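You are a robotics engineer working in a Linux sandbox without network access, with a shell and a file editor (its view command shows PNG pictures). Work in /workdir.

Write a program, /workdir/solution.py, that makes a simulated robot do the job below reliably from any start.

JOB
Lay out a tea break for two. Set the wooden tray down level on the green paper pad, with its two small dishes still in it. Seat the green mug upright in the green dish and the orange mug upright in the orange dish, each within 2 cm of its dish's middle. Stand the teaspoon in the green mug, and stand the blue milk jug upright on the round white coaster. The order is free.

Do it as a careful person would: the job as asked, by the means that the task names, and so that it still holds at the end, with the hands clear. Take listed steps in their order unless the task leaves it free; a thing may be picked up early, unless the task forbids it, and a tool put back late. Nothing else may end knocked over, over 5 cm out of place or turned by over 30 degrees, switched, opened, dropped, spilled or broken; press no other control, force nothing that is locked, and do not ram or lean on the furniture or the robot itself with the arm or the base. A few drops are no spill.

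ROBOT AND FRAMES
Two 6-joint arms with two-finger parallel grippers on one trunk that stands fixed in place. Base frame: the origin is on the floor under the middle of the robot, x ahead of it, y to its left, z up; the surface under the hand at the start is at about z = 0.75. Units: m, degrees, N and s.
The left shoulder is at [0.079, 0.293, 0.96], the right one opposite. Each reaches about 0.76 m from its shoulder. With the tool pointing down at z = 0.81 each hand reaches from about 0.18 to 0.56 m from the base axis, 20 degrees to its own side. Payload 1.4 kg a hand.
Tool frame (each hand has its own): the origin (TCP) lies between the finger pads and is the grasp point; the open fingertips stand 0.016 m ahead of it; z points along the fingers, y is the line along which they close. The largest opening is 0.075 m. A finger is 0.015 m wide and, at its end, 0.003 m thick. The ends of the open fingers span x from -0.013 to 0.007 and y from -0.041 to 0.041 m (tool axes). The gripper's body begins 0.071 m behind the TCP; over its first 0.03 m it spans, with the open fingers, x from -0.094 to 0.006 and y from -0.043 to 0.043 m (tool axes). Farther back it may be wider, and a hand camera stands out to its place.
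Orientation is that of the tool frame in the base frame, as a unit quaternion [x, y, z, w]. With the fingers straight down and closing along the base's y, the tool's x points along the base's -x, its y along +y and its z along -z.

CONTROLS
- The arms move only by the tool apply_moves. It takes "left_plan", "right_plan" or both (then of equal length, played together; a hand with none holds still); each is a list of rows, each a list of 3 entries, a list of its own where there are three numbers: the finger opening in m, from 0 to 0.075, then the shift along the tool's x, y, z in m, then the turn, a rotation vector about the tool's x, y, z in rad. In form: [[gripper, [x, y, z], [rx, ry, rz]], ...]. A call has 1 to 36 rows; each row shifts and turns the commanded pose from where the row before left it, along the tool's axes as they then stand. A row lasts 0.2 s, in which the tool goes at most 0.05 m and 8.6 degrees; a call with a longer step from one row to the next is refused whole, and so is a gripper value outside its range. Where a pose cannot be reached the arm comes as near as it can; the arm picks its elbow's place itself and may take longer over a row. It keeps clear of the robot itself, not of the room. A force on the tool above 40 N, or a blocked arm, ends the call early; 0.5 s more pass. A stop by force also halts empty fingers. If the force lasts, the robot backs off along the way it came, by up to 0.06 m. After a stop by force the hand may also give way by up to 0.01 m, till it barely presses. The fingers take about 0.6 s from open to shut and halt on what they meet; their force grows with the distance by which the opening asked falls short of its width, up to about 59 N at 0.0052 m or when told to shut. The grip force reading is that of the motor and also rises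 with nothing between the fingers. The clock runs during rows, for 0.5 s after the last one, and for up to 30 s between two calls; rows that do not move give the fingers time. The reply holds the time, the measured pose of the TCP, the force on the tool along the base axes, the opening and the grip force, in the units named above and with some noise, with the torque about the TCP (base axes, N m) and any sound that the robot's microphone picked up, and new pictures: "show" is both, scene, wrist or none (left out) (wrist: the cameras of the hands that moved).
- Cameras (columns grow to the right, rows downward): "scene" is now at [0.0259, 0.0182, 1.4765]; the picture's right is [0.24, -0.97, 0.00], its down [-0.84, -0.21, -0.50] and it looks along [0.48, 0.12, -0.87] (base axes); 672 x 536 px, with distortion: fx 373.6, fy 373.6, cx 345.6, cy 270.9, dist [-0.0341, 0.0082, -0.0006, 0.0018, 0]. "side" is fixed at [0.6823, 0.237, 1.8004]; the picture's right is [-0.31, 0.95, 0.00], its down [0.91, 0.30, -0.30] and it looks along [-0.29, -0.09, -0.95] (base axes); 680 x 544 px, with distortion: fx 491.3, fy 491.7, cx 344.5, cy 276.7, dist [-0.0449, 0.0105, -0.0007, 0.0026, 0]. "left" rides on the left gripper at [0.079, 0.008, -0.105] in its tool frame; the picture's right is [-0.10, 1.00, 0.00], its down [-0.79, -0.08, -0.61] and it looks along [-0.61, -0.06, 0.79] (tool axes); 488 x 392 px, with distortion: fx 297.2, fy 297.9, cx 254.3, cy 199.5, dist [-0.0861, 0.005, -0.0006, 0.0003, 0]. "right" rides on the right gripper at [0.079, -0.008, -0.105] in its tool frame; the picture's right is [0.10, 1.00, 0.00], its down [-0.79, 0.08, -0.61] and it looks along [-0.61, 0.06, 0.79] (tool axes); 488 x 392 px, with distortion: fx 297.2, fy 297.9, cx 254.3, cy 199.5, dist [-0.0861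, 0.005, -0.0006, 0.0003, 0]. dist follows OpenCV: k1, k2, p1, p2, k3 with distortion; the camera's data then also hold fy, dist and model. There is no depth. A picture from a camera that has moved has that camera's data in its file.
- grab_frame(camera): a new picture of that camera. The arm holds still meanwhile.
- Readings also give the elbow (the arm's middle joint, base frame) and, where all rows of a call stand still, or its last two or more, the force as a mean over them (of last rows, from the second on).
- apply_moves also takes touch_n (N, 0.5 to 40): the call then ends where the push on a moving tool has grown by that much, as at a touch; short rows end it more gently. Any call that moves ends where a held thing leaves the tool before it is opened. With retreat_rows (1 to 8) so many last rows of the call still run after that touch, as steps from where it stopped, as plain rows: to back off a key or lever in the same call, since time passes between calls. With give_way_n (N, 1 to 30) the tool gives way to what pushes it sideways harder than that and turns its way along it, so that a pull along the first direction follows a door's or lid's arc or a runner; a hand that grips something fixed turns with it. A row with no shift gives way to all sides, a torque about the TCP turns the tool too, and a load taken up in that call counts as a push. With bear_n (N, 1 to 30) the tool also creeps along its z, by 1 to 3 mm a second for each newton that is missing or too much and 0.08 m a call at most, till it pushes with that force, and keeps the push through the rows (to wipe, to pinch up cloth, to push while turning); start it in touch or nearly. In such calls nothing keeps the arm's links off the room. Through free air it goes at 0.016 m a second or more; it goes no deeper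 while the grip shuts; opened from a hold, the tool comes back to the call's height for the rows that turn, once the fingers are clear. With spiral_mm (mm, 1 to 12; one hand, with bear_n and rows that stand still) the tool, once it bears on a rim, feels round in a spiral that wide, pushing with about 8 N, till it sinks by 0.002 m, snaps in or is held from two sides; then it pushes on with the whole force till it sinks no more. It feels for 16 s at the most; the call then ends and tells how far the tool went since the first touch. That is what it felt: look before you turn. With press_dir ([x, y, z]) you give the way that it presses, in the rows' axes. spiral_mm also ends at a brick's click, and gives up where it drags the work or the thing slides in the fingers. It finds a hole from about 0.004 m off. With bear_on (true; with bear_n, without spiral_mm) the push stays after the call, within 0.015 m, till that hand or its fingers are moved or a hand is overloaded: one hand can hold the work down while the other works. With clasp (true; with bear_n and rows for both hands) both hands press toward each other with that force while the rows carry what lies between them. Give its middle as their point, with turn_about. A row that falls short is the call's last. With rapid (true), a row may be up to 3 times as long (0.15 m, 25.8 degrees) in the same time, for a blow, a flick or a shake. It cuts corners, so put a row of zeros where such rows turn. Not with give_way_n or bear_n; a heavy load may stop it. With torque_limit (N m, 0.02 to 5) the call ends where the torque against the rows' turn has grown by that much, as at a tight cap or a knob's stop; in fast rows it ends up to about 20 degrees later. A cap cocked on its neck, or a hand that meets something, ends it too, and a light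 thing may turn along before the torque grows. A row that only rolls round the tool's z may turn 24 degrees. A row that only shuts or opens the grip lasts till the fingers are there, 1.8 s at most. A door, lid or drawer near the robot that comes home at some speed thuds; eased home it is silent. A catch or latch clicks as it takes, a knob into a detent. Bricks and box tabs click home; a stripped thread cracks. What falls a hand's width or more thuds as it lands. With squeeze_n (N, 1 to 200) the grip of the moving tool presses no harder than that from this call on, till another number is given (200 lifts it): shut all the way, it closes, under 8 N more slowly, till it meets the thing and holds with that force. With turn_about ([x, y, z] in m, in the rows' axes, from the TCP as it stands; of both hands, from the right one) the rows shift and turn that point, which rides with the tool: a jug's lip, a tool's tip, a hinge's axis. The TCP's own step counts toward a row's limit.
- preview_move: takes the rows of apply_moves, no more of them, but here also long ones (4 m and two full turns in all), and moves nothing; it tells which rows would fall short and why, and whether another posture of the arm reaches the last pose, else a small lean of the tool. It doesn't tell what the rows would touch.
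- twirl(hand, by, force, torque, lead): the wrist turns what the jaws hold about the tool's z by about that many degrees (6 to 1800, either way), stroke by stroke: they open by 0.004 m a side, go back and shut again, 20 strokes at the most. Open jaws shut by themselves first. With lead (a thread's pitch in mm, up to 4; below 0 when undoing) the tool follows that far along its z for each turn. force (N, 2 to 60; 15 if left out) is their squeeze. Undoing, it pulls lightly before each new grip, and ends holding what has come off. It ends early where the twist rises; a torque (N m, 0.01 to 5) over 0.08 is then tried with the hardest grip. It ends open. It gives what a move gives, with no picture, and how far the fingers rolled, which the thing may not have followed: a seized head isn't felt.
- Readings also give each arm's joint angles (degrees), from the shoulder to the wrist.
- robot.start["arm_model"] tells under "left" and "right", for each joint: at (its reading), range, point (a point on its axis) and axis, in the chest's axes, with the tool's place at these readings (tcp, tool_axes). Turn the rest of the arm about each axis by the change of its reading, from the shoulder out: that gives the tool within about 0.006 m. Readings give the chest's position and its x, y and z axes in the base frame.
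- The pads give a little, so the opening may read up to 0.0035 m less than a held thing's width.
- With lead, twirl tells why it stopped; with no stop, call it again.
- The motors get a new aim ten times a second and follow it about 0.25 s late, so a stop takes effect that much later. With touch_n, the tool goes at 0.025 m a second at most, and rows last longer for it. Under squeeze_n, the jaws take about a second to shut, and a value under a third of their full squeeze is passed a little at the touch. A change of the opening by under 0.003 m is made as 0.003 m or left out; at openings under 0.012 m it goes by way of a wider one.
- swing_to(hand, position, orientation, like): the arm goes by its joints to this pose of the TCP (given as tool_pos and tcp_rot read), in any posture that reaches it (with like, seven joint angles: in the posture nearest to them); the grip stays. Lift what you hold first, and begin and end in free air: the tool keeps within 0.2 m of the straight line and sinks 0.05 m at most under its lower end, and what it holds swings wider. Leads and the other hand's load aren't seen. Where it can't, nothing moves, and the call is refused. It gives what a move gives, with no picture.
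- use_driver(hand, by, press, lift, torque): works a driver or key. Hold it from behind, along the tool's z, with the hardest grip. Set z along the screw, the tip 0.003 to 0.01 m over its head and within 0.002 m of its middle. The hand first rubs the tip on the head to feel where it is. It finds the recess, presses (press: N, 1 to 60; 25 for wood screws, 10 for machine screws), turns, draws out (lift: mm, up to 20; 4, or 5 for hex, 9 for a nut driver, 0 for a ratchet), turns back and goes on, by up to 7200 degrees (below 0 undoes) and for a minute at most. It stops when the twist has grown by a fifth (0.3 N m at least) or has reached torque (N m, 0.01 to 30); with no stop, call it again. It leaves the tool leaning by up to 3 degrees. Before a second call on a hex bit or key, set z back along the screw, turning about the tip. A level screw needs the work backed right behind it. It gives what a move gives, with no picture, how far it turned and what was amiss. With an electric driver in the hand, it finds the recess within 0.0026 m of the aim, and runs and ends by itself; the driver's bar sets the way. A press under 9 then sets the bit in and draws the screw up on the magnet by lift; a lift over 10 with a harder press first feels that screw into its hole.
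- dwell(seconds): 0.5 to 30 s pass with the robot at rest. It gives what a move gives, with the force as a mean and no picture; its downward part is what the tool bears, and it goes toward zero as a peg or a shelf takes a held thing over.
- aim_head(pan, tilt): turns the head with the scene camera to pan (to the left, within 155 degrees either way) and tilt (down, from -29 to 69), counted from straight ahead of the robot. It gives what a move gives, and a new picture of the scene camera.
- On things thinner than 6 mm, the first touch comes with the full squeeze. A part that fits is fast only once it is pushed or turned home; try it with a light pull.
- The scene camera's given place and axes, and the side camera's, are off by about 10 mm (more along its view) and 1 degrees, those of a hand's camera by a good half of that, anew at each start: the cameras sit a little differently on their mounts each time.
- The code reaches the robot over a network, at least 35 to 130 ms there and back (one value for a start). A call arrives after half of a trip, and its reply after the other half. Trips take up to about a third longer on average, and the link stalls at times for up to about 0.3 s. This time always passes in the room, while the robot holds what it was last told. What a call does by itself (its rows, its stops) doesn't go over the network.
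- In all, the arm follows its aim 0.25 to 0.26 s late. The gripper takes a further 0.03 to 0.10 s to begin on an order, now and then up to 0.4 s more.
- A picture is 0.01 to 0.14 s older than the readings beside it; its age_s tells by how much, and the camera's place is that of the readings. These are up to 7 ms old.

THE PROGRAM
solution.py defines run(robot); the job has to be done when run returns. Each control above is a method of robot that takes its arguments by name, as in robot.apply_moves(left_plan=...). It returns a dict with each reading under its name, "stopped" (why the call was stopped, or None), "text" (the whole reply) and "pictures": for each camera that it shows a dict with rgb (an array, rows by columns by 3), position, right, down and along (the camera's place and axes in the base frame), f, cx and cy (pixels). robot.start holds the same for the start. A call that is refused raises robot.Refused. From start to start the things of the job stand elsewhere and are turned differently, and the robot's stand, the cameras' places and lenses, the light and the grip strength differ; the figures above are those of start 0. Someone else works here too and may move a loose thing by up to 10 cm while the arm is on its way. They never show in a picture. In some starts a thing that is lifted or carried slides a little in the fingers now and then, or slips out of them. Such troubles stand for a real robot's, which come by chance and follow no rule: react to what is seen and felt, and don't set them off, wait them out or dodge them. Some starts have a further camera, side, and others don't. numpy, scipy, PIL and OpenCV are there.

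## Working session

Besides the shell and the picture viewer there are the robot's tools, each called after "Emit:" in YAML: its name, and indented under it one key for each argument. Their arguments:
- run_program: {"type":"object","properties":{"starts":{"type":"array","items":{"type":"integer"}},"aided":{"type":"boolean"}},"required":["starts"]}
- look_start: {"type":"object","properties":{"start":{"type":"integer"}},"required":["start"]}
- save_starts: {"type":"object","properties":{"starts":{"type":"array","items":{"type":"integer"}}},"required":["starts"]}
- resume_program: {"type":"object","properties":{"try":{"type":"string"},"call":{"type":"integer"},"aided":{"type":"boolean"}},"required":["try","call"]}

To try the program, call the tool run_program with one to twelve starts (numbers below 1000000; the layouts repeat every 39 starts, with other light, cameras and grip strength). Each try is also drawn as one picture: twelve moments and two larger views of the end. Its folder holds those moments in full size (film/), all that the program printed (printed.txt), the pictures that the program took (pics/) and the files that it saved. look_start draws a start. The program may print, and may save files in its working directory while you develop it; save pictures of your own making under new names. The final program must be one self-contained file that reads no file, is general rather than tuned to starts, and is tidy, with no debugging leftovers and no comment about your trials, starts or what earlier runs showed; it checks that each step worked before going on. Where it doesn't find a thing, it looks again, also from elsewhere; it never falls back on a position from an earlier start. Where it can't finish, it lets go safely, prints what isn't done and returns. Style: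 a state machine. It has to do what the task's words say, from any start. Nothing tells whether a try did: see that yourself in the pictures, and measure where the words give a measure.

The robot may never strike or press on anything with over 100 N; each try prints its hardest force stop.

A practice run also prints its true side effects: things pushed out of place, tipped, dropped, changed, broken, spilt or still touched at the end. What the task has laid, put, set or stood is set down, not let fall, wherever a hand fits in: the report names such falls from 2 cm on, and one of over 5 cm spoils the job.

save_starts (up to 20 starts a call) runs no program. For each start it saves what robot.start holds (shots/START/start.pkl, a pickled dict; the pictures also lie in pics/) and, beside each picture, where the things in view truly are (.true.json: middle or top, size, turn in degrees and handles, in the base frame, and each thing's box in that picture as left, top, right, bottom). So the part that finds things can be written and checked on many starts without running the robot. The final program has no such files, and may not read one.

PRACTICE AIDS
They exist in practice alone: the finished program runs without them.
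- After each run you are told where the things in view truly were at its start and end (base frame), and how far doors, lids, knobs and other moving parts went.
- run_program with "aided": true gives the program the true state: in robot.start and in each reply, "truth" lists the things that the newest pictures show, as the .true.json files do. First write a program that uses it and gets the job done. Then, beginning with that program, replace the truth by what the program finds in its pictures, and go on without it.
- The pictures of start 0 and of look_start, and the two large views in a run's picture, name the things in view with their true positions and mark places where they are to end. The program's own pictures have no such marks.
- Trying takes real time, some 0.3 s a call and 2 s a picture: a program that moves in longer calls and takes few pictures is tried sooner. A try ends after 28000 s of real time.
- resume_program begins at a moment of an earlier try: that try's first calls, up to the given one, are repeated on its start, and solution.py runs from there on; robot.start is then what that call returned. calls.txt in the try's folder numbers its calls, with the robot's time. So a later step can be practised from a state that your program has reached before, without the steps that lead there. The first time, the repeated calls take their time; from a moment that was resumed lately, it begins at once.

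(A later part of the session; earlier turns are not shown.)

```bash
cd /workdir; cat prog/d_planner.py prog/e_arm.py
```

```text
# ---------------------------------------------------------------- planning

ROBOT_PLATE = (np.eye(4), [(0, *PLATE_HALF, 0.01, TABLE, PLATE_TOP + 0.005)])
PARKED = {side: joints_for(side, shift(0.25, 0.52 * sign, 1.02) @ pointing(45 * sign, 10))
          for side, sign in zip(SIDES, (1, -1))}
LOOKOUTS = [(side, shift(*ARM_BASE[side]) @ turn("z", swing * sign) @ shift(0.24, 0, 0.05) @ pointing(0))
            for swing in (0, 95, -40, 45) for side, sign in zip(SIDES, (1, -1))]


@dataclass
class Grip:
    """How a kind of thing is taken."""
    opening: float   # of the fingers on the way in and out
    holding: tuple   # the openings that mean it is held
    lift: float      # how far it is raised at either end of its way


GRIPS = {"tray": Grip(0.03, (0.002, 0.016), 0.03), "green mug": Grip(0.04, (0.001, 0.016), 0.04),
         "orange mug": Grip(0.04, (0.001, 0.016), 0.04), "jug": Grip(OPEN, (0.045, 0.07), 0.025),
         "spoon": Grip(0.034, (0.0008, 0.032), 0.04)}


@dataclass
class Plan:
    name: str
    side: str
    grasp: np.ndarray   # the tool in the thing's frame as the fingers shut
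    hold: np.ndarray    # the same once the thing has settled between them
    goal: np.ndarray    # where the thing is to end
    final: bool         # if not, the goal is a spot from which it is easier to take
    cost: float


def cost_of(plan):
    return plan.cost if plan else np.inf


def tray_grasps():
    """Pinches of a long wall near its middle, and of a short wall, where the hand can tilt to reach farther."""
    wall, along, heading, tilt, lean = grid((0, 180), (-0.012, 0, 0.012), (-90, 90), np.arange(-10, 56, 5), (0, 2, 4))
    tips = turn("z", wall) @ shift(0.003 - TRAY_HALF[0], along, TRAY_FLOOR + 0.007)
    hold = pointing(heading, tilt) @ shift(z=-0.016)
    long_walls = tips @ turn("y", -lean) @ hold, tips @ hold, 0.25 * lean + 40 * abs(along) + (tilt / 45) ** 2
    wall, along, heading, tilt = grid((-1, 1), np.arange(-0.05, 0.021, 0.005), (0, 180), np.arange(20, 56, 5))
    hold = (turn("z", heading) @ shift(along, wall * (TRAY_HALF[1] - 0.003), TRAY_FLOOR + 0.005 + 0.005 * np.sin(np.radians(tilt)))
            @ pointing(0, tilt) @ shift(z=-0.016))
    short_walls = hold, hold, 1.5 + ((along - 0.01) / 0.035) ** 2 + ((tilt - 40) / 30) ** 2
    return tuple(map(np.concatenate, zip(long_walls, short_walls)))


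def mug_grasps():
    """Pinches of the rim, away from the handle."""
    around, heading, tilt = grid(np.arange(45, 316, 15), (-90, 90), np.arange(-10, 51, 10))
    grasp = turn("z", around) @ shift(MUG_RADIUS - 0.002, 0, MUG_HEIGHT - 0.007) @ pointing(heading, tilt) @ shift(0.004)
    return grasp, grasp, (tilt / 30) ** 2 + 0.4 * (abs(wrap(around)) < 60)


def jug_grasps():
    """Grasps across the neck, between spout and handle."""
    off, end, tilt = grid(np.arange(-50, 51, 10), (0, 180), np.arange(20, 81, 5))
    grasp = shift(z=0.085 + 0.008 * ramp(tilt, 60, 80)) @ pointing(end + off, tilt) @ shift(0.003, 0, 0.002)
    cost = 1.2 * (off / 50) ** 4 + ((tilt - 55) / 35) ** 2
    return grasp, grasp, cost


def spoon_grasps():
    """Fingertip pinches across the stem. Only square ones near its end will do for standing it in the mug."""
    along, heading, skew, tilt, lean = grid((-0.096, -0.086, -0.063, -0.036), (0, 180), (-40, -20, 0, 20, 40),
                                            np.arange(-40, 51, 10), (-30, -20, -10, 0, 10, 20, 30))
    tips = transform(pointing(0, tilt, lean), [(x, y, 0) for x in (0.0054, -0.008) for y in (-0.006, 0.006)])
    seat = shift(along, 0, 0.001 - tips[..., 2].min(1))
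    hold = pointing(heading, tilt, lean) @ shift(z=-0.016)
    cost = (skew / 30) ** 2 + (lean / 18) ** 2 + 0.6 * (tilt / 45) ** 2 + 0.2 * (along > -0.09)
    return seat @ turn("z", skew) @ hold, seat @ hold, cost


GRASPS = {"tray": tray_grasps(), "green mug": mug_grasps(), "orange mug": mug_grasps(), "jug": jug_grasps(),
          "spoon": spoon_grasps()}


def nearest_solid(points, radii, obstacles):
    """The least distance from each set of balls to the obstacles."""
    least = np.full(points.shape[:-2], 1.0)
    for pose, solids in obstacles:
        x, y, z = np.moveaxis((points - pose[:3, 3]) @ pose[:3, :3], -1, 0)
        for middle, half_x, half_y, rounding, bottom, top in solids:
            dx, dy = abs(x - middle) - half_x, abs(y) - half_y
            flat = np.hypot(np.maximum(dx, 0), np.maximum(dy, 0)) + np.minimum(np.maximum(dx, dy), 0) - rounding
            tall = np.maximum(z - top, bottom - z)
            gap = np.hypot(np.maximum(flat, 0), np.maximum(tall, 0)) + np.minimum(np.maximum(flat, tall), 0)
            least = np.minimum(least, (gap - radii).min(-1))
    return least


def placed_balls(*sets):
    points = np.concatenate([transform(pose, balls[:, :3]) for pose, balls in sets], -2)
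    return points, np.concatenate([balls[:, 3] for _, balls in sets])


def standoff(side, tool, back=0.075, up=0.03):
    """The reachable pose nearest to one behind and above a grasp."""
    return tool_pose(side, within_limits(joints_for(side, shift(z=up) @ tool @ shift(z=-back))))


def line(side, start, end, by_joints=False):
    """Joint angles along a straight way of the tool, or of the joints."""
    first, last = (within_limits(joints_for(side, pose)) for pose in (start, end))
    count = 2 + int(max(distance(start, end) / 0.015, abs(last - first).max() / 4))
    if by_joints:
        return np.linspace(first, last, count)
    step = step_between(start, end)
    return within_limits(joints_for(side, np.array([start @ nudge(step * t) for t in np.linspace(0, 1, count)])))


class Planner:
    def __init__(self, scene, ignored=()):
        self.scene, self.ignored = scene, ignored

    def obstacles(self, *without):
        names = [name for name in self.scene.known() if name not in without + self.ignored]
        return [(self.scene.pose(name), SHAPES[name].solids) for name in names] + [ROBOT_PLATE]

    def clearance(self, side, joints, gap, target=None, carried=False):
        """The room round the arm and its fingers; the fingers may touch the target, and nothing minds it if it is carried."""
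        links = link_poses(side, joints)
        points, radii = placed_balls((links[-1], PALM_BALLS), *[(links[i], balls) for i, balls in LINK_BALLS.items()])
        moving = with_contents(target) if carried else ()
        room = np.minimum(nearest_solid(points, radii, self.obstacles(*moving)), (points[..., 2] - radii).min(-1) - TABLE)
        beside = self.obstacles(target, *moving, "pad", "coaster") if target else self.obstacles()
        return np.minimum(room, nearest_solid(*placed_balls((links[-1], finger_balls(gap))), beside))

    def thing_clearance(self, name, poses, *without):
        return nearest_solid(*placed_balls((poses, SKINS[name])), self.obstacles(*with_contents(name), *without))

    def station_cost(self, side, name, tools, carried):
        """How awkward it is to take or leave a thing with these tool poses; infinite if it cannot be done."""
        grip, flat = GRIPS[name], tools.reshape(-1, 4, 4)
        joints = joints_for(side, flat)
        room = np.minimum(joint_room(joints), joint_room(joints_for(side, shift(z=grip.lift) @ flat)) + 3)
        cost = np.full(len(flat), np.inf)
        usable = np.flatnonzero(room > 0)
        for part in np.array_split(usable, 1 + len(usable) // 2000):
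            behind = joints_for(side, standoff(side, flat[part], 0.05, 0.01))
            clear = np.minimum(self.clearance(side, joints[part], grip.opening, name, carried),
                               self.clearance(side, behind, grip.opening, name, carried))
            cost[part] = np.where(clear > 0.002, 2 * np.exp(-room[part] / 10) + 4 * np.exp(-clear / 0.01), np.inf)
        return cost.reshape(tools.shape[:-2])

    def goals(self, name):
        """The poses in which a thing may end, and what each costs."""
        pose = self.scene.pose
        if name == "tray":
            quarter, skew, along = grid((0, 90, 180, 270), (-20, -10, 0, 10, 20), (-0.03, -0.015, 0, 0.015, 0.03))
            goals = levelled(pose("pad"), TABLE + PAD_HEIGHT) @ shift(0, along) @ turn("z", quarter + skew)
            swing = wrap(yaw_of(goals) - yaw_of(pose("tray")))
            cost = (swing / 50) ** 2 + (skew / 12) ** 2 + (along / 0.03) ** 2 + 0.5 * (skew != 0)
            return goals, cost + self.crowding(name, goals, "pad")
        if name in DISHES:
            dish = pose(DISHES[name])
            goals = levelled(dish, dish[2, 3] + DISH_SEAT) @ turn("z", np.arange(0, 360, 10))
            other = next(pose(dish) for mug, dish in DISHES.items() if mug != name)
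            handle_gap = distance(goals @ shift(0.07, 0, -DISH_SEAT), other) - MUG_RADIUS
            return goals, 4 * np.exp(-(handle_gap - 0.01) / 0.015) + self.crowding(name, goals, "pad", *with_contents("tray"), *DISHES)
        if name == "jug":
            off, towards, yaw = grid((0, 0.006, 0.012, 0.018), (150, 180, 210), np.arange(0, 360, 6))
            coaster = pose("coaster")
            goals = shift(*coaster[:2, 3], TABLE + COASTER_HEIGHT) @ turn("z", towards) @ shift(off) @ turn("z", yaw)
            return goals, (off / 0.01) ** 2 + self.crowding(name, goals, "coaster")
        towards, lean, roll = grid(np.arange(0, 360, 30), (0, 10, 20, 28), np.arange(0, 360, 15))
        once = (lean > 0) | (towards == 0)
        towards, lean, roll = towards[once], lean[once], roll[once]
        mug = pose("green mug")
        goals = (shift(*mug[:3, 3]) @ turn("z", towards) @ shift(-0.036 * np.tan(np.radians(lean)), 0, MUG_FLOOR)
                 @ turn("y", lean) @ turn("z", roll) @ turn("y", 90) @ shift(-SPOON_TIP, 0, -0.009))
        return goals, (lean / 20) ** 4

    def crowding(self, name, poses, *without):
        clear = self.thing_clearance(name, poses, *without)
        return np.where(clear > 0, 3 * np.exp(-np.maximum(clear, 0) / 0.008), np.inf)

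    def finishing_costs(self, side, name, holds, goals, goal_costs):
        """For each hold, the best of the goals and its cost."""
        usable = np.flatnonzero(np.isfinite(goal_costs))
        if not len(usable) or not len(holds):
            return np.zeros(len(holds), int), np.full(len(holds), np.inf)
        costs = self.station_cost(side, name, goals[usable] @ holds[:, None], True) + goal_costs[usable]
        return usable[costs.argmin(1)], costs.min(1)

    def low_way_cost(self, side, name, hold, goal):
        """How tight the straight way is for a thing that is kept just above the table."""
        start = self.scene.pose(name)
        step = step_between(start, goal)
        poses = shift(z=GRIPS[name].lift) @ np.array([start @ nudge(step * t) for t in np.linspace(0.15, 0.9, 6)])
        clear = min(self.clearance(side, within_limits(joints_for(side, poses @ hold)), 0.01, name, True).min(),
                    self.thing_clearance(name, poses, "pad").min())
        return min(4 * np.exp(-clear / 0.015), 8.0)

    def sound_grasps(self, name):
        """Which grasps will do for the thing's final move."""
        grasps, holds, costs = GRASPS[name]
        if name != "spoon":
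            return np.full(len(grasps), True)
        return ((holds @ shift(z=0.016))[:, 0, 3] < -0.08) & (abs(grasps[:, 0, 1]) < 0.01) & (abs(holds[:, 2, 1]) < 0.2)

    def best_plan(self, name, sides, goals, goal_costs, allowed, final):
        grasps, holds, costs = (values[allowed] for values in GRASPS[name])
        best = None
        for side in sides:
            taking = costs + self.station_cost(side, name, self.scene.pose(name) @ grasps, False)
            short = [i for i in np.argsort(taking)[:90] if np.isfinite(taking[i])]
            goal, leaving = self.finishing_costs(side, name, holds[short], goals, goal_costs)
            total = taking[short] + leaving
            if name == "tray":
                total += [self.low_way_cost(side, name, holds[i], goals[j]) for i, j in zip(short, goal)]
            if short and total.min() < cost_of(best):
                i = total.argmin()
                best = Plan(name, side, grasps[short[i]], holds[short[i]], goals[goal[i]], final, total[i])
        return best

    def free_spots(self, name):
        """Poses on the bare table near a thing, and the cost of getting there."""
        x, y, yaw = grid(np.arange(0.32, 0.63, 0.06), np.arange(-0.56, 0.57, 0.07), np.arange(0, 360, 30))
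        spots = shift(x, y, TABLE) @ turn("z", yaw)
        spots = spots[distance(spots, self.scene.pose(name)) < 0.4]
        spots = spots[(self.thing_clearance(name, spots) > 0.03) & self.scene.is_bare(spots, 0.07)]
        return spots, 3 * distance(spots, self.scene.pose(name))

    def handy_spots(self, name):
        """Free spots, with the cost of finishing the thing's move from each."""
        spots, away = self.free_spots(name)
        grasps, holds, costs = (values[self.sound_grasps(name)] for values in GRASPS[name])
        onward = np.full(len(spots), np.inf)
        for side in SIDES:
            total = costs + self.finishing_costs(side, name, holds, *self.goals(name))[1]
            short = [i for i in np.argsort(total)[:12] if np.isfinite(total[i])]
            if short and len(spots):
                taking = self.station_cost(side, name, spots[:, None] @ grasps[short], True)
                onward = np.minimum(onward, (taking + total[short]).min(1))
        onward += away
        best = np.argsort(onward)[:150]
        return spots[best], onward[best]

    def plan(self, name, sides=SIDES):
        """The best way to move a thing to its goal, by way of a free spot if the direct way is poor."""
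        direct = self.best_plan(name, sides, *self.goals(name), self.sound_grasps(name), True)
        if name == "tray":
            return self.make_room(direct) or direct
        if cost_of(direct) < 4.5:
            return direct
        staged = self.best_plan(name, sides, *self.handy_spots(name), slice(None), False)
        return staged if cost_of(staged) + 1.5 < cost_of(direct) else direct

    def new_goal(self, plan):
        """The plan for a thing that is in the hand already: to its goal if that can be reached, else to a free spot."""
        hold = np.linalg.inv(self.scene.in_hand(plan.name))
        for final, (goals, costs) in ((True, self.goals(plan.name)), (False, self.free_spots(plan.name))):
            (best,), (cost,) = self.finishing_costs(plan.side, plan.name, hold[None], goals, costs)
            if np.isfinite(cost):
                return replace(plan, goal=goals[best], final=final)
        return plan

    def make_room(self, direct):
        """A plan that sets a thing aside if it stands in the tray's way."""
        for names in [(name,) for name in GRIPS if name != "tray"] + [tuple(DISHES)]:
            if cost_of(direct) < 3.5 or not set(names) <= set(self.scene.known()):
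                continue
            without = Planner(self.scene, names)
            if cost_of(without.best_plan("tray", SIDES, *without.goals("tray"), slice(None), True)) + 3 < cost_of(direct):
                spots, costs = self.free_spots(names[0])
                lane = np.minimum(*(distance(spots, self.scene.pose(end)) for end in ("tray", "pad")))
                plan = self.best_plan(names[0], SIDES, spots, np.where(lane > 0.3, costs, np.inf), slice(None), False)
                if plan:
                    return plan
        return None

    def route(self, side, start, end, gap, carried=None):
        """Joint angles from one tool pose to another, as low as is clear."""
        best = (-np.inf, None)
        for rise in (0, 0.02, 0.04, 0.07, 0.1, 0.14, 0.2):
            top = max(start[2, 3], end[2, 3]) + rise
            corners = [shift(z=top - pose[2, 3]) @ pose for pose in (start, end)]
            for corners in ([corners] if rise else [[start, end], corners]):
                for by_joints in (False, True):
                    way = np.vstack([line(side, start, corners[0]), line(side, *corners, by_joints), line(side, corners[1], end)])
                    if abs(np.diff(way, axis=0)).max() > 12:
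                        continue
                    tools = tool_pose(side, way)
                    clear = self.clearance(side, way, gap, carried, bool(carried))
                    if carried:
                        poses = tools @ self.scene.in_hand(carried)
                        floor = transform(poses, SKINS[carried][:, :3])[..., 2].min(1) - TABLE
                        clear = np.minimum(clear, np.minimum(floor, self.thing_clearance(carried, poses)))
                    from_ends = np.minimum(distance(tools, start), distance(tools, end))
                    wanted = np.minimum(min(clear[0], clear[-1]) - 0.003 + 0.3 * from_ends, 0.015 if carried else 0.035)
                    margin = (clear - wanted).min()
                    if margin >= 0:
                        return way
                    best = max(best, (margin, way), key=lambda entry: entry[0])
        return best[1]


# ---------------------------------------------------------------- moving an arm

STIFFNESS = np.array([80.0, 80.0, 90.0, 15.0, 16.0, 18.0])   # N m per radian
FRICTION = np.array([0.2, 0.6, 0.35, 0.35, 0.3, 0.25])      # degrees by which a moving joint stays behind
FAST, STEADY, SLOW, GENTLE = (0.04, 7.0), (0.022, 5.0), (0.011, 2.5), (0.005, 1.5)   # shift and turn per row


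class Stopped(Exception):
    """A move was cut short by a push on the hand, or by the loss of what it held."""


class Arm:
    """Moves one arm through true poses, allowing for its reading errors, its sag and its friction."""

    def __init__(self, robot, scene, side):
        self.robot, self.scene, self.side = robot, scene, side
        self.aim = scene.reading(side)
        self.opening = OPEN
        self.load = None          # weight and its centre in the tool frame
        self.trim = np.zeros(6)   # joint angles added to make up for what the arm fell short by

    @property
    def pose(self):
        return self.scene.pose(self.side)

    @property
    def gap(self):
        return self.scene.gap[self.side]

    def sag(self, joints):
        if self.load is None:
            return np.zeros(6)
        weight, centre = self.load
        force = -weight * tool_pose(self.side, joints)[2, :3]
        return np.degrees(jacobian(self.side, joints).T @ np.r_[force, np.cross(centre, force)] / STIFFNESS)

    def send(self, aims, **options):
        for first in range(0, len(aims), 36):
            poses = [self.aim, *aims[first:first + 36]]
            rows = [[self.opening, step[:3].tolist(), step[3:].tolist()] for step in map(step_between, poses, poses[1:])]
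            reply = self.robot.apply_moves(**{self.side + "_plan": rows}, **options)
            self.scene.read(reply)
            self.aim = poses[-1]
            if reply["stopped"]:
                self.aim, self.trim = self.scene.reading(self.side), np.zeros(6)
                raise Stopped(reply["stopped"])

    def follow(self, way, pace):
        """Goes along joint angles that stand for true poses, easing in and out."""
        joints = self.scene.joint_readings(self.side, tool_pose(self.side, way))
        lead = list(accumulate(np.diff(joints, axis=0), lambda lead, step: np.clip(lead + 4 * step, -FRICTION, FRICTION),
                               initial=np.zeros(6)))
        joints = joints + lead - [self.sag(row) for row in joints] + self.trim
        present = joints_for(self.side, self.aim)
        fade = np.linspace(1, 0, len(joints))[:, None] ** 2
        joints = np.clip(joints + fade * (present - joints[0]), JOINT_MIN - (1, 1, 3, 0.5, 0.5, 0.5), JOINT_MAX + 0.5)
        poses = tool_pose(self.side, joints)
        steps = abs(np.array([step_between(a, b) for a, b in zip(poses, poses[1:])]))
        rows = np.r_[0, np.cumsum(np.max([np.linalg.norm(steps[:, :3], axis=1) / pace[0],
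                                          np.degrees(np.linalg.norm(steps[:, 3:], axis=1)) / pace[1],
                                          abs(np.diff(joints, axis=0)).max(1) / 9], axis=0) + 1e-6)]
        count = int(rows[-1]) + (3 if rows[-1] > 2 else 1)
        speed = np.minimum(np.minimum(np.arange(1, count + 1), np.arange(count, 0, -1)) / 3, 1)
        times = np.cumsum(speed) / speed.sum() * rows[-1]
        self.send(tool_pose(self.side, np.transpose([np.interp(times, rows, angle) for angle in joints.T])))

    def go(self, target, pace=SLOW):
        self.follow(line(self.side, self.pose, target), pace)

    def make_up_for(self, target):
        """Adds what the arm now falls short of a pose by to its coming moves."""
        short = self.scene.joint_readings(self.side, target) - self.scene.joints[self.side]
        self.trim = np.clip(self.trim + 0.8 * short, -5, 5)

    def settle(self, target, tolerance=0.002, tries=3):
        for _ in range(tries):
            if distance(self.pose, target) < tolerance:
                break
            self.make_up_for(target)
            self.go(target)

    def relax(self):
        """Stops pulling or pushing: the command comes to where the tool is."""
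        self.load, self.trim = None, np.zeros(6)
        self.go(self.pose)

    def set_fingers(self, opening, squeeze=200, rows=3):
        self.opening = opening
        self.send([self.aim] * rows, squeeze_n=squeeze)
```

```bash
cd /workdir; cat prog/f_job.py src/devlog.py; for f in notes.sh show.py evalfit.py dev.py testplan.py; do echo "#### $f"; cat tools/$f; done
```

```text
# ---------------------------------------------------------------- the job

TRIES_PER_THING, MOST_STOPS, HEAD_TILT = 9, 20, 55


class TeaBreak:
    """The state machine. Each state is a method that returns the next one, or None at the end.

    begin -> survey -> choose -> approach -> grasp -> lift -> carry -> set_down -> let_go -> survey ... -> finish
    A thing that is not seen leads to search, a failed check to back_off, and a stopped move to recover.
    """

    def __init__(self, robot):
        self.robot = robot
        self.scene = Scene(robot.start)
        self.planner = Planner(self.scene)
        self.arms = {side: Arm(robot, self.scene, side) for side in SIDES}
        self.pan = robot.start["head pan, tilt"][0]
        self.plan = None
        self.tries, self.stops = Counter(), 0
        self.given_up = {}   # thing: why

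    # ---- helpers

    @property
    def arm(self):
        return self.arms[self.plan.side]

    def look(self, camera, wanted=()):
        return self.scene.observe(self.robot.grab_frame(camera=camera)["pictures"][camera], camera, wanted)

    def look_ahead(self, pan):
        reply = self.robot.aim_head(pan=pan, tilt=HEAD_TILT)
        self.scene.read(reply)
        return self.scene.observe(reply["pictures"]["scene"], "scene", SHAPES)

    def travel(self, arm, target, pace=FAST, carried=None):
        arm.trim = np.zeros(6)
        arm.follow(self.planner.route(arm.side, arm.pose, target, arm.gap if carried else arm.opening, carried), pace)

    def park(self):
        for arm in self.arms.values():
            parked = tool_pose(arm.side, PARKED[arm.side])
            if distance(arm.pose, parked) > 0.04:
                self.travel(arm, parked)

    def in_place(self, name):
        if {name, SUPPORTS[name]} & self.scene.missing:
            return False
        pose = self.scene.pose(name)
        x, y, z = (np.linalg.inv(self.scene.pose(SUPPORTS[name])) @ pose)[:3, 3]
        if name == "spoon":
            return np.hypot(x, y) < MUG_RADIUS and z < MUG_HEIGHT / 2 and pose[2, 0] < -0.6
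        if name == "tray":
            return abs(x) < 0.025 and abs(y) < 0.045 and tilt_of(pose) < 4
        return np.hypot(x, y) < (0.013 if name in DISHES else 0.024) and tilt_of(pose) < 7

    def is_held(self):
        least, most = GRIPS[self.plan.name].holding
        return least < self.arm.gap < most

    def grasp_pose(self):
        return self.scene.pose(self.plan.name) @ self.plan.grasp

    def still_fits(self, planned):
        """Looks from the hand, and tells whether the thing stands as the plan assumed."""
        name, side = self.plan.name, self.plan.side
        self.look(side, [name])
        step = step_between(planned, self.scene.pose(name))
        return (name not in self.scene.missing and np.linalg.norm(step[:3]) < 0.04 and np.degrees(abs(step[3:])).max() < 15
                and joint_room(joints_for(side, self.grasp_pose())) > -2)

    def follow_support(self, camera):
        """Looks, and keeps the goal with what the thing is to stand on. Tells whether that was still in its place."""
        support = SUPPORTS[self.plan.name]
        before = self.scene.pose(support)
        self.look(camera, [support] if self.plan.final else [])
        moved = (self.scene.pose(support) - before)[:2, 3] * self.plan.final
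        self.plan.goal = shift(*moved) @ self.plan.goal
        return np.hypot(*moved) < 0.03

    def release_pose(self, height=0.0):
        return shift(z=height) @ self.plan.goal @ np.linalg.inv(self.scene.in_hand(self.plan.name))

    # ---- states

    def begin(self):
        self.look("scene", SHAPES)
        return self.survey

    def survey(self):
        """Looks the table over with the arms out of the way."""
        self.park()
        self.look_ahead(self.pan)
        return self.choose

    def choose(self):
        """Plans the move of the first thing that is not in its place."""
        for name in SUPPORTS:
            if name in self.given_up or self.in_place(name):
                continue
            self.tries[name] += 1
            if self.tries[name] > TRIES_PER_THING:
                self.given_up[name] = "it did not come to rest there"
            elif self.scene.missing & {name, SUPPORTS[name]} or set(SHAPES) - set(self.scene.known()) and self.tries[name] == 1:
                return self.search
            else:
                self.plan = self.planner.plan(name)
                if self.plan:
                    return self.approach
                self.given_up[name] = "no hand can take it there"
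        return self.finish

    def search(self):
        """Looks for missing things with the other cameras and from other places."""
        if "side" in self.robot.start["pictures"]:
            self.look("side", self.scene.missing)
        for side, lookout in LOOKOUTS:
            if self.scene.missing:
                self.travel(self.arms[side], lookout)
                self.look(side, self.scene.missing)
            if self.scene.missing:
                self.look_ahead(self.pan + (25 if side == "left" else -25))
        self.park()
        return self.choose

    def approach(self):
        """Brings the hand near in two stages and looks after each, since the thing may have been moved."""
        arm, planned = self.arm, self.scene.pose(self.plan.name)
        arm.opening = GRIPS[self.plan.name].opening
        self.travel(arm, standoff(arm.side, self.grasp_pose()))
        if not self.still_fits(planned):
            return self.back_off
        for _ in range(3):
            near = standoff(arm.side, self.grasp_pose(), 0.035, 0.005)
            arm.go(near)
            arm.make_up_for(near)
            if not self.still_fits(planned):
                return self.back_off
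            if distance(arm.pose, standoff(arm.side, self.grasp_pose(), 0.035, 0.005)) < 0.004:
                break
        return self.grasp

    def grasp(self):
        """Slides the fingers over the thing, and shuts them once they are seen to be in place."""
        plan, arm, planned = self.plan, self.arm, self.scene.pose(self.plan.name)
        for _ in range(3):
            target = self.grasp_pose()
            arm.go(target)
            if not self.still_fits(planned) or distance(arm.pose, target) > 0.015:
                return self.back_off
            if distance(arm.pose, self.grasp_pose()) < 0.003:
                break
            arm.make_up_for(target)
        if plan.name == "spoon":
            arm.go(shift(z=-0.012) @ arm.pose, GENTLE)
        arm.set_fingers(0, squeeze=20, rows=6)
        arm.set_fingers(0, rows=2)
        if not self.is_held():
            return self.back_off
        self.scene.attach(plan.name, arm.side, np.linalg.inv(plan.hold))
        return self.lift

    def lift(self):
        plan, arm = self.plan, self.arm
        arm.load, arm.trim = (SHAPES[plan.name].weight, self.scene.centre_in_hand(plan.name)), np.zeros(6)
        raised = shift(z=GRIPS[plan.name].lift) @ arm.pose
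        arm.go(raised)
        arm.settle(raised, 0.006)
        self.look(arm.side)
        return self.carry if self.is_held() else self.recover

    def carry(self):
        """Takes the thing to just above its goal, and checks the grip and the goal there."""
        plan, arm = self.plan, self.arm
        height = MUG_HEIGHT + 0.015 if plan.name == "spoon" and plan.final else GRIPS[plan.name].lift
        above = self.release_pose(height)
        self.travel(arm, above, SLOW if plan.name == "tray" else STEADY, plan.name)
        arm.make_up_for(above)
        unmoved = all([self.follow_support(camera) for camera in ("scene", arm.side)])
        if not self.is_held():
            return self.recover
        if not unmoved or joint_room(joints_for(arm.side, self.release_pose())) < -4:
            self.plan = self.planner.new_goal(plan)
            self.travel(arm, self.release_pose(height), SLOW, plan.name)
        else:
            arm.go(self.release_pose(height))
        return self.set_down

    def set_down(self):
        """Lines the thing up just above its goal, then lowers it until it stands."""
        arm = self.arm
        for _ in range(3):
            near = self.release_pose(0.012)
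            arm.go(near)
            if not self.follow_support(arm.side):
                return self.carry
            arm.make_up_for(near)
            if distance(arm.pose, self.release_pose(0.012)) < 0.004:
                break
        for depth in (0.008, 0.016, 0.024):
            arm.go(self.release_pose(-depth), GENTLE)
            if (arm.pose - self.release_pose())[2, 3] < 0.003:
                break
        return self.let_go

    def let_go(self):
        plan, arm = self.plan, self.arm
        arm.relax()
        pose = self.scene.pose(plan.name)
        self.scene.put(plan.name, pose if plan.name == "spoon" and plan.final else levelled(pose, plan.goal[2, 3]), SET_DOWN)
        arm.set_fingers(min(arm.gap + 0.02, OPEN))
        arm.go(standoff(arm.side, arm.pose, 0.07, 0.02))
        self.look(arm.side)
        return self.survey

    def back_off(self):
        """Draws the empty hand clear, to start again from a new look."""
        arm = self.arm
        arm.relax()
        arm.set_fingers(GRIPS[self.plan.name].opening)
        arm.go(standoff(arm.side, arm.pose, 0.04, 0.04))
        return self.survey

    def recover(self):
        """After a stop: carries on with what is still held, or looks for what has slipped out."""
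        self.stops += 1
        if self.plan is None or self.stops > MOST_STOPS + 2:
            return self.survey if self.stops <= MOST_STOPS else self.finish
        if self.scene.held(self.plan.name):
            if self.is_held():
                return self.lift if self.stops <= MOST_STOPS else self.let_go
            self.scene.lose(self.plan.name)
        return self.back_off

    def finish(self):
        for name, support in SUPPORTS.items():
            if not self.in_place(name):
                lost = self.scene.missing & {name, support}
                why = "not found: " + ", ".join(sorted(lost)) if lost else self.given_up.get(name, "the arms were stopped too often")
                print(f"Not done: the {name} is not in its place at the {support} ({why}).")


def run(robot):
    job = TeaBreak(robot)
    state = job.begin
    while state:
        try:
            state = state()
        except (Stopped, robot.Refused):
            state = job.recover


# ---- development harness
import pickle,traceback,copy,time,sys
LOG=[]; JOB=[]; NOTES=open('notes.txt','w'); TRUTH=[[]]; NOW=[0]; PREV={}
def say(*a): print(*a,file=NOTES,flush=True)
def true_poses(T,prev):
    out={}
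    for keys,nm,off,dy in ((('green mug','orange mug'),'mug',.0187,0),(('green dish','orange dish'),'dish',0,90),(('jug',),'jug',.0185,0),(('pad',),'pad',0,0),(('tray',),'tray',0,90),(('coaster',),'coaster',0,0),(('spoon',),'teaspoon',-.048,0)):
        for t in T:
            if nm in t['name']:
                P=shift(*t['centre'][:2],t['foot_top_z'][0])@turn('z',t['yaw']+dy)@shift(-off)
                ks=[k for k in keys if k in prev]
                if ks: out[min(ks,key=lambda k:distance(prev[k],P))]=(P,t.get('tilt',0))
    return out
class Spy:
    def __init__(s,r): s._r=r; s.start=r.start; s.Refused=r.Refused; LOG.append(dict(call='start',reply=r.start))
    def __getattr__(s,name):
        def f(**k):
            try: r=getattr(s._r,name)(**k)
            except s.Refused as e: say('   REFUSED',e); raise
            LOG.append(dict(call=name,args=k,reply={a:b for a,b in r.items() if a!='pictures'}))
            NOW[0]=r.get('t',NOW[0])
            if r.get('truth'): TRUTH[0]=r['truth']
            if r.get('stopped'): say('   STOPPED',len(LOG)-1,r['stopped'][:70])
            for key in r:
                if 'out of reach' in key: say('   ',len(LOG)-1,key,str(r[key])[:80])
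            return r
        return f
LOOKS=[]
_obs=Scene.observe
def observe(s,picture,camera,wanted=()):
    before=copy.deepcopy(s.__dict__); wanted=list(wanted); t0=time.time(); shown=_obs(s,picture,camera,wanted)
    pic=dict(picture); pic['rgb']=cv2.imencode('.png',picture['rgb'])[1]
    LOOKS.append(dict(call=len(LOG)-1,before=before,after=copy.deepcopy(s.__dict__),picture=pic,camera=camera,wanted=wanted,truth=TRUTH[0]))
    W=true_poses(TRUTH[0],{k:s.pose(k) for k in s.known()}); job=JOB[0]; out=[]
    focus=[job.plan.name,SUPPORTS[job.plan.name]] if job.plan else []
    for k,(P,tilt) in W.items():
        T=s.pose(k); e=(T-P)[:3,3]*1000; dy=wrap(yaw_of(T)-yaw_of(P))
        if k in('tray','pad'): dy=(dy+90)%180-90
        if 'dish' in k or k=='coaster': dy=0
        if k in focus or np.abs(e).max()>15 or abs(dy)>15: out.append('%s%s(%d %d %d y%d t%d/%d)'%(k[:1]+k.split()[-1][:3],'' if k in shown else '?',*np.round(e),round(dy),round(tilt_of(T)),round(tilt)))
    say('  L%d c%d %s'%(len(LOOKS)-1,len(LOG)-1,camera[:2]),*out,'MISSING %s'%sorted(s.missing) if s.missing else '')
    return shown
Scene.observe=observe
def wrapstate(n):
    f=getattr(TeaBreak,n)
    def g(s):
        x=''
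        if s.plan and n not in('survey','choose','search','finish'):
            a=s.arm; x='%s%s %s %s gap%.1f'%(s.plan.name,'' if s.plan.final else '*',a.side[0],np.round(a.pose[:3,3]*1000).astype(int),a.gap*1000)
            if n=='approach': x+=' cost%.1f tilt%d'%(s.plan.cost,180-tilt_of(s.grasp_pose()))
            if n in('grasp','lift','back_off'): x+=' off%s'%np.round(step_between(s.grasp_pose(),a.pose)*[1e3,1e3,1e3,57,57,57]).astype(int)
            if n=='let_go': x+=' off%s'%np.round((s.scene.pose(s.plan.name)-s.plan.goal)[:3,3]*1000).astype(int)
        if n!='choose': say('%s c%d t%d'%(n,len(LOG)-1,NOW[0]),x)
        return f(s)
    setattr(TeaBreak,n,g)
for n in 'begin survey choose search approach grasp lift carry set_down let_go back_off recover finish'.split(): wrapstate(n)
_init=TeaBreak.__init__
def init(s,r): _init(s,r); JOB.append(s)
TeaBreak.__init__=init
_run=run
def run(robot):
    try: _run(Spy(robot))
    except Exception: traceback.print_exc(file=sys.stdout)
    finally:
        pickle.dump(LOG,open('log.pkl','wb')); pickle.dump(LOOKS,open('looks.pkl','wb'))
        if JOB: print('tries',dict(JOB[0].tries),'stops',JOB[0].stops,'t',NOW[0])
#### notes.sh
#!/bin/bash
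# notes.sh RUN from to
sed -n "$2,$3p" /workdir/runs/$1/notes.txt | cut -c1-${4:-140}
#### show.py
from dev import *
S=load('abc')
def scene_of(d):
    sc=S.Scene.__new__(S.Scene); import copy; sc.__dict__=copy.deepcopy(d); return sc
def pic_of(L):
    p=dict(L['picture']); p['rgb']=cv2.imdecode(p['rgb'],1); return p
def looks(run): return pickle.load(open(f'/workdir/runs/{run}/looks.pkl','rb'))
if __name__=='__main__':
    ims=[];lab=[]; redo='-r' in sys.argv; raw='-n' in sys.argv
    for a in sys.argv[1:]:
        if a[0]=='-': continue
        if '_' in a: LK=looks(a); continue
        L=LK[int(a)]; p=pic_of(L); sc=scene_of(L['before' if redo else 'after'])
        if redo: print(a,sorted(sc.observe(p,L['camera'],L['wanted'])))
        im=p['rgb'][...,::-1].copy() if raw else draw(S,sc,p,L['camera'],1)
        if L['camera']=='scene' and '-f' not in sys.argv:
            c=S.View(p).pixels((np.linalg.inv(sc.pose('scene camera'))@sc.pose('tray'))[:3,3]); im=draw(S,sc,p,'scene',2.5) if not raw else cv2.resize(im,None,fx=2.5,fy=2.5)
            im=cv2.getRectSubPix(im,(488,392),tuple(c*2.5))
        ims.append(cv2.resize(im,(488,392))); lab.append(a)
    mont(ims,'out/m1.png',min(4,len(ims)),1,lab)
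#### evalfit.py
from show import *
name=sys.argv[1].replace('_',' '); rng=np.random.default_rng(0); ims=[];lab=[]; np.set_printoptions(precision=1); RES=[]
def reference(L):
    sc=scene_of(L['after']); p=pic_of(L); v=S.View(p); cam=L['camera']
    if any(sc.held(k) for k in sc.known()) or any(t['tilt']>2 for t in L['truth']): return None
    W=true_poses(S,L['truth'],{k:sc.pose(k) for k in sc.known()}); W={k:w for k,w in W.items() if k in sc.base}
    if len(W)<2: return None
    off=np.median([(sc.pose(k)-W[k])[:3,3] for k in W if 'tray' not in k],0)*(1,1,0)
    for k in S.SHAPES:
        if k in W: sc.reset(k,None,S.shift(*off)@W[k],S.spread(.3,.2))
    sc.loosen(cam if cam in S.SIDES else cam+' camera',S.spread(4,1)); sc.covariance=sc.fit(v,cam,list(W)); return sc,v,p,cam,list(W)
for a in sys.argv[2:]:
    run,lo,hi=a.split(':'); LK=looks(run)
    for i in range(int(lo),int(hi)+1):
        ref=reference(LK[i])
        if not ref or name not in ref[4]: continue
        sc,v,p,cam,names=ref; T=sc.pose(name); h=sc.hidden_from(v,cam,name,names); P=(np.linalg.inv(sc.pose(cam+' camera'))@T)[None]
        s,sh=v.match(S.SHAPES[name].probes,P,h); each=[v.match([q],P,h)[0][0] for q in S.SHAPES[name].probes]
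        if sh[0]<.1: continue
        im=draw(S,sc,p,cam,1,names)
        sc.reset(name,None,T@S.nudge(rng.normal(size=6)*S.spread((3,3,0),(0,0,2))),S.spread((5,5,.5),(.3,.3,4))); sc.fit(v,cam,names); e=S.step_between(T,sc.pose(name))[[0,1,5]]*[1e3,1e3,57]
        RES.append(np.r_[s,sh,e]); 
        if s[0]<.65 and sh[0]>.3 or abs(e).max()>5: print(run[4:],i,cam,'%.2f %.2f'%(s[0],sh[0]),*['%.2f'%x for x in each],e); ims.append(cv2.resize(im,(488,392))); lab.append(i)
R=np.array(RES); print(len(R),'score',np.percentile(R[R[:,1]>.3,0],[0,10,50])*100,'err',np.percentile(abs(R[:,2:]),[50,90],0))
if ims: mont(ims[:8],'out/m1.png',4,1,lab[:8])
#### dev.py
import sys,pickle,json,glob,os,time
sys.path[:0]=['/workdir/tools']
import numpy as np,cv2
from mont import mont
from summ import truth
np.set_printoptions(precision=4,suppress=True,linewidth=200)
def load(*parts):
    import types
    m=types.ModuleType('sol'); sys.modules['sol']=m
    for f in sorted(glob.glob('/workdir/prog/*.py')):
        if os.path.basename(f)[0] in ''.join(parts): exec(compile(open(f).read(),f,'exec'),m.__dict__)
    return m
def true_poses(S,T,prev=None):
    """truth list -> {name: pose}; mugs and dishes are told apart by side (or by nearness to prev)."""
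    out={}; tr=[t for t in T if 'tray' in t['name']]; ty=tr[0]['yaw']+90 if tr else 0
    for keys,nm,off,dy in ((('green mug','orange mug'),'mug',.0187,0),(('green dish','orange dish'),'dish',0,90),(('jug',),'jug',.0185,0),(('pad',),'pad',0,0),(('tray',),'tray',0,90),(('coaster',),'coaster',0,0),(('spoon',),'teaspoon',-.048,0)):
        c=sorted([t for t in T if nm in t['name']],key=lambda t:-(S.turn('z',-ty)[:3,:3]@t['centre'])[1])
        P=[S.shift(*t['centre'][:2],t['foot_top_z'][0])@S.turn('z',t['yaw']+dy)@S.shift(-off) for t in c]
        if prev and len(keys)==2:
            if len(P)==1: keys=[min(keys,key=lambda k:S.distance(prev[k],P[0]))]
            elif len(P)==2 and sum(S.distance(prev[k],p) for k,p in zip(keys,P))>sum(S.distance(prev[k],p) for k,p in zip(keys,P[::-1])): P=P[::-1]
        out.update(zip(keys,P))
    return out
def draw(S,sc,pic,camera,scale=1,names=None):
    v=S.View(pic); im=cv2.resize(pic['rgb'][...,::-1].copy(),None,fx=scale,fy=scale,interpolation=cv2.INTER_CUBIC)
    L=sc.layers(camera,names or sc.known()); layer,behind,X,n=v.trace(L,3)
    for a,l in zip(v.pixels(X),layer):
        cv2.circle(im,tuple(np.round((a+.5)*scale-.5).astype(int)),0 if scale<1.5 else 1,(0,0,255) if L[l-1][0] in sc.missing else (255,0,255),-1)
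    return im
def errs(S,sc,W):
    out={}
    for k in sc.known():
        if k in W:
            T=sc.pose(k); dy=S.wrap(S.yaw_of(T)-S.yaw_of(W[k]))
            if k in('tray','pad'): dy=(dy+90)%180-90
            if 'dish' in k or k=='coaster': dy=0
            out[k]=np.r_[(T-W[k])[:3,3]*1000,dy]
    return out
#### testplan.py
from dev import *
S=load('abd')
class Fake:
    def __init__(s,W):
        s.W=W; s.parent={k:None for k in W}; s.parent['green dish']=s.parent['orange dish']='tray'
    def is_bare(s,p,r): return np.full(len(p),True)
    def known(s): return list(s.W)
    def pose(s,n): return s.W[n]
    def move(s,n,T):
        for k in s.W:
            if s.parent[k]==n: s.W[k]=T@np.linalg.inv(s.W[n])@s.W[k]
        s.W[n]=T
def ang(T):
    return 'tilt%3.0f lean%3.0f'%(180-S.tilt_of(T),np.degrees(np.arcsin(T[2,1])))
for n in (map(int,sys.argv[1:]) if sys.argv[1:] else range(39)):
    sc=Fake(true_poses(S,truth(n))); P=S.Planner(sc); out=[]; t0=time.time()
    for name in ('tray','green mug','orange mug','jug','spoon'):
        for k in range(3):
            p=P.plan(name)
            if p is None: out.append(name+' NONE'); break
            a=sc.pose(p.name)@p.grasp; b=p.goal@p.hold
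            out.append('%s%s %s %.1f %d/%d>%d'%(p.name[:3],'' if p.final else '*',p.side[0],p.cost,round(180-S.tilt_of(a)),round(np.degrees(np.arcsin(a[2,1]))),round(180-S.tilt_of(b))))
            if name=='tray': out[-1]+=' @%s'%np.round((p.grasp@S.shift(z=.016))[:2,3]*1000).astype(int)
            sc.move(p.name,p.goal)
            if p.final: break
    print(n,' | '.join(out),'%.0fs'%(time.time()-t0),flush=True)
```

```bash
cd /workdir; sed -i "s/    if any(sc.held(k) for k in sc.known()) or any/    if len(sc.known())<9 or any(sc.held(k) for k in sc.known()) or any/" tools/evalfit.py; (time python3 tools/testplan.py > out/plan.txt 2>&1) 2>&1 | grep real & time python3 tools/evalfit.py tray 008_start0:0:15 008_start10:0:20 008_start21:0:16 2>&1 | tail -30; wait; cut -c1-170 out/plan.txt
```

```text
start10 7 right 0.59 0.50 0.46 0.97 [ 3.3 -0.  -0.1]
start10 8 right 0.75 0.49 0.68 0.97 [-4.1 10.8  4. ]
start10 9 right 0.48 0.47 0.31 0.97 [ 0.8 -3.1 -0.3]
start21 2 side 0.80 1.00 0.73 0.99 [-0.4 -9.  -0.2]
start21 3 right 0.94 0.48 0.92 0.98 [4.  5.1 2.4]
start21 4 right 0.15 0.26 0.11 0.30 [ 1.6 17.   3.2]
start21 5 scene 0.53 1.00 0.38 0.97 [3.2 0.5 0.5]
start21 10 scene 0.50 0.96 0.34 0.97 [2.7 1.3 0.1]
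start21 11 side 0.76 1.00 0.68 0.99 [-0.1 -8.7 -0.2]
start21 13 scene 0.49 0.96 0.33 0.97 [ 2.5  1.6 -0.1]
start21 14 right 0.82 0.48 0.78 0.96 [5.9 0.1 0.3]
35 score [47.8 54.1 82.4] err [[0.8 0.5 0.3]
 [3.5 7.2 0.8]]
real	1m35.000s
0 tra l 2.9 40/0>40 @[-82 -12] | gre l 0.2 10/0>10 | ora r 0.5 10/0>10 | jug l 0.2 55/0>55 | spo r 3.6 10/0>90 2s
1 tra l 2.8 40/0>40 @[-82 -12] | gre l 0.3 10/0>10 | ora r 0.5 10/0>10 | jug l 0.8 60/0>60 | spo r 1.3 30/0>60 2s
2 tra r 1.1 25/0>25 @[-82   0] | gre l 0.3 10/0>10 | ora r 0.2 0/0>0 | jug l 0.8 60/0>60 | spo* r 1.1 20/0>20 | spo r 0.7 10/0>70 4s
3 tra r 4.7 45/0>45 @[-35 -97] | gre l 0.4 10/0>10 | ora r 0.3 10/0>10 | jug l 5.8 80/0>80 | spo r 1.0 30/0>51 3s
4 tra r 1.4 20/0>20 @[-82   0] | gre r 0.6 20/0>20 | ora r 0.2 0/0>0 | jug l 0.5 55/0>55 | spo r 1.0 30/0>50 2s
5 ora* r 0.8 0/0>0 @[  6 -37] | tra r 4.5 40/0>40 @[-40 -97] | gre l 0.3 0/0>0 | ora r 0.5 10/0>10 | jug l 0.9 70/0>70 | spo* r 1.7 30/0>30 | spo r 0.5 10/0>80 6s
6 tra l 1.8 20/0>20 @[-82   0] | gre l 0.2 0/0>0 | ora l 0.3 10/0>10 | jug l 0.6 65/0>65 | spo* r 1.5 30/0>30 | spo r 0.5 10/0>80 4s
7 tra r 4.5 40/0>40 @[-35 -97] | gre l 0.4 10/0>10 | ora r 0.4 10/0>10 | jug l 1.1 70/0>70 | spo* r 1.6 30/0>30 | spo r 0.5 10/0>80 3s
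8 tra l 1.3 15/0>15 @[-82   0] | gre l 0.2 10/0>10 | ora r 0.3 10/0>10 | jug l 0.2 50/0>50 | spo* r 1.6 31/-9>31 | spo r 0.5 10/0>80 3s
9 tra r 2.4 15/0>15 @[-82   0] | gre r 0.8 20/0>20 | ora r 0.2 0/0>0 | jug r 1.3 70/0>70 | spo r 0.7 10/0>70 1s
10 tra r 4.9 40/0>40 @[-40 -97] | gre l 0.3 10/0>10 | ora r 0.3 10/0>10 | jug l 0.2 50/0>50 | spo r 0.9 30/0>50 2s
11 tra l 2.4 0/0>0 @[-82   0] | gre l 0.2 0/0>0 | ora l 0.2 0/0>0 | jug l 0.3 50/0>50 | spo* r 2.2 40/0>40 | spo l 0.9 30/0>50 3s
12 tra r 1.1 20/0>20 @[-82   0] | gre r 0.4 10/0>10 | ora r 0.2 0/0>0 | jug l 0.2 45/0>45 | spo* r 1.5 14/10>14 | spo r 0.7 20/0>70 3s
13 tra l 2.6 40/0>40 @[-82 -12] | gre l 0.3 10/0>10 | ora r 0.4 10/0>10 | jug l 0.2 50/0>50 | spo* r 2.2 31/9>31 | spo r 0.5 10/0>80 3s
14 ora* r 0.5 10/0>10 @[-31 -20] | tra r 3.6 40/-4>40 @[-82   0] | gre l 0.3 0/0>0 | ora r 0.3 10/0>10 | jug l 0.8 60/0>60 | spo r 0.9 30/0>50 3s
15 tra r 1.6 35/0>35 @[-82   0] | gre l 0.4 10/0>10 | ora r 0.2 10/0>10 | jug l 0.2 50/0>50 | spo r 1.0 10/10>80 2s
16 ora* r 0.7 0/0>0 @[ 13 -35] | tra r 2.4 45/0>45 @[-82   0] | gre l 0.3 0/0>0 | ora r 0.3 10/0>10 | jug l 0.3 60/0>60 | spo* r 2.2 31/-9>31 | spo r 0.6 20/0>70 4s
17 tra r 4.5 40/0>40 @[-40 -97] | gre l 0.4 10/0>10 | ora r 0.6 20/0>20 | jug l 0.4 55/0>55 | spo* r 2.0 31/-9>31 | spo r 0.4 10/0>80 2s
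18 tra r 2.5 45/0>45 @[-82 -12] | gre l 0.3 10/0>10 | ora r 0.3 10/0>10 | jug l 0.3 50/0>50 | spo r 0.9 30/0>50 1s
19 tra r 3.2 40/-2>40 @[-82 -12] | gre l 0.3 10/0>10 | ora r 0.4 10/0>10 | jug l 0.4 55/0>55 | spo* r 1.8 30/0>30 | spo r 0.6 0/0>80 2s
20 tra r 2.7 5/0>5 @[-82   0] | gre l 0.4 10/0>10 | ora r 0.2 0/0>0 | jug l 0.3 55/0>55 | spo r 0.9 30/0>50 1s
21 tra r 3.6 25/-4>25 @[-82   0] | gre l 0.3 0/0>0 | ora r 0.3 10/0>10 | jug l 0.3 55/0>55 | spo* r 2.4 20/20>20 | spo r 0.6 10/0>80 4s
22 tra l 2.5 35/0>35 @[-82 -12] | gre l 0.2 10/0>10 | ora r 0.5 10/0>10 | jug l 0.2 50/0>50 | spo r 2.6 20/0>90 1s
23 tra r 1.7 35/0>35 @[-82   0] | gre l 0.4 10/0>10 | ora r 0.2 10/0>10 | jug l 0.3 60/0>60 | spo* r 1.6 30/0>30 | spo r 0.7 0/0>80 2s
24 tra r 1.2 10/0>10 @[-82   0] | gre r 0.4 10/0>10 | ora r 0.2 0/0>0 | jug l 0.3 55/0>55 | spo r 1.1 30/0>50 2s
25 tra r 1.5 20/0>20 @[-82   0] | gre l 0.2 0/0>0 | ora r 0.2 0/0>0 | jug l 0.5 60/0>60 | spo r 1.1 30/0>50 1s
26 tra r 2.0 40/0>40 @[-82   0] | gre l 0.3 10/0>10 | ora r 0.5 10/0>10 | jug l 1.4 70/0>70 | spo r 1.1 30/0>60 1s
27 tra r 6.8 45/0>45 @[-40 -97] | gre l 0.6 20/0>20 | ora r 0.6 20/0>20 | jug l 0.5 60/0>60 | spoon NONE 2s
28 tra r 2.5 35/0>35 @[-82   0] | gre l 0.2 0/0>0 | ora r 0.2 0/0>0 | jug l 0.3 60/0>60 | spo* r 1.9 31/9>31 | spo r 0.6 20/0>70 3s
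29 tra r 1.1 20/0>20 @[-82   0] | gre l 0.5 10/0>10 | ora r 0.2 0/0>0 | jug l 0.2 45/0>45 | spo r 0.8 30/0>60 2s
30 tra r 2.6 5/0>5 @[82  0] | gre r 0.3 10/0>10 | ora r 0.2 0/0>0 | jug r 0.7 55/0>55 | spo* r 1.1 10/0>10 | spo r 0.8 30/0>60 3s
31 tra r 1.1 20/0>20 @[-82   0] | gre l 0.2 0/0>0 | ora r 0.2 0/0>0 | jug l 0.2 45/0>45 | spo r 2.9 10/0>80 2s
32 tra r 4.3 20/0>20 @[-82   0] | gre l 0.2 0/0>0 | ora r 0.2 0/0>0 | jug l 0.3 45/0>45 | spo r 0.9 20/0>60 4s
33 tra r 4.6 40/0>40 @[-35 -97] | gre r 0.6 10/0>10 | ora r 0.3 10/0>10 | jug r 1.8 70/0>70 | spo* r 1.4 30/0>30 | spo r 0.6 0/0>80 2s
34 tra r 2.4 10/0>10 @[82  0] | gre r 0.2 10/0>10 | ora r 0.2 0/0>0 | jug r 1.0 65/0>65 | spo r 0.8 20/0>60 1s
35 tra r 4.7 10/0>10 @[-82   0] | gre r 0.4 10/0>10 | ora r 0.2 10/0>10 | jug l 0.8 65/0>65 | spo r 1.0 30/0>50 3s
36 tra r 4.8 40/0>40 @[-35 -97] | gre l 1.9 10/0>10 | ora r 0.4 10/0>10 | jug l 0.3 50/0>50 | spo* r 2.6 40/0>40 | spo r 0.6 0/0>80 3s
37 tra r 2.5 45/0>45 @[-82 -12] | gre l 0.4 10/0>10 | ora r 0.2 0/0>0 | jug l 6.0 75/0>75 | spo r 0.9 30/0>60 2s
38 tra r 2.1 40/0>40 @[-82   0] | gre l 0.3 10/0>10 | ora r 0.3 10/0>10 | jug l 0.2 50/0>50 | spo* r 3.1 41/-8>41 | spo r 0.6 10/0>80 3s
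real	0m22.417s
user	0m30.109s
sys	0m0.273s
```

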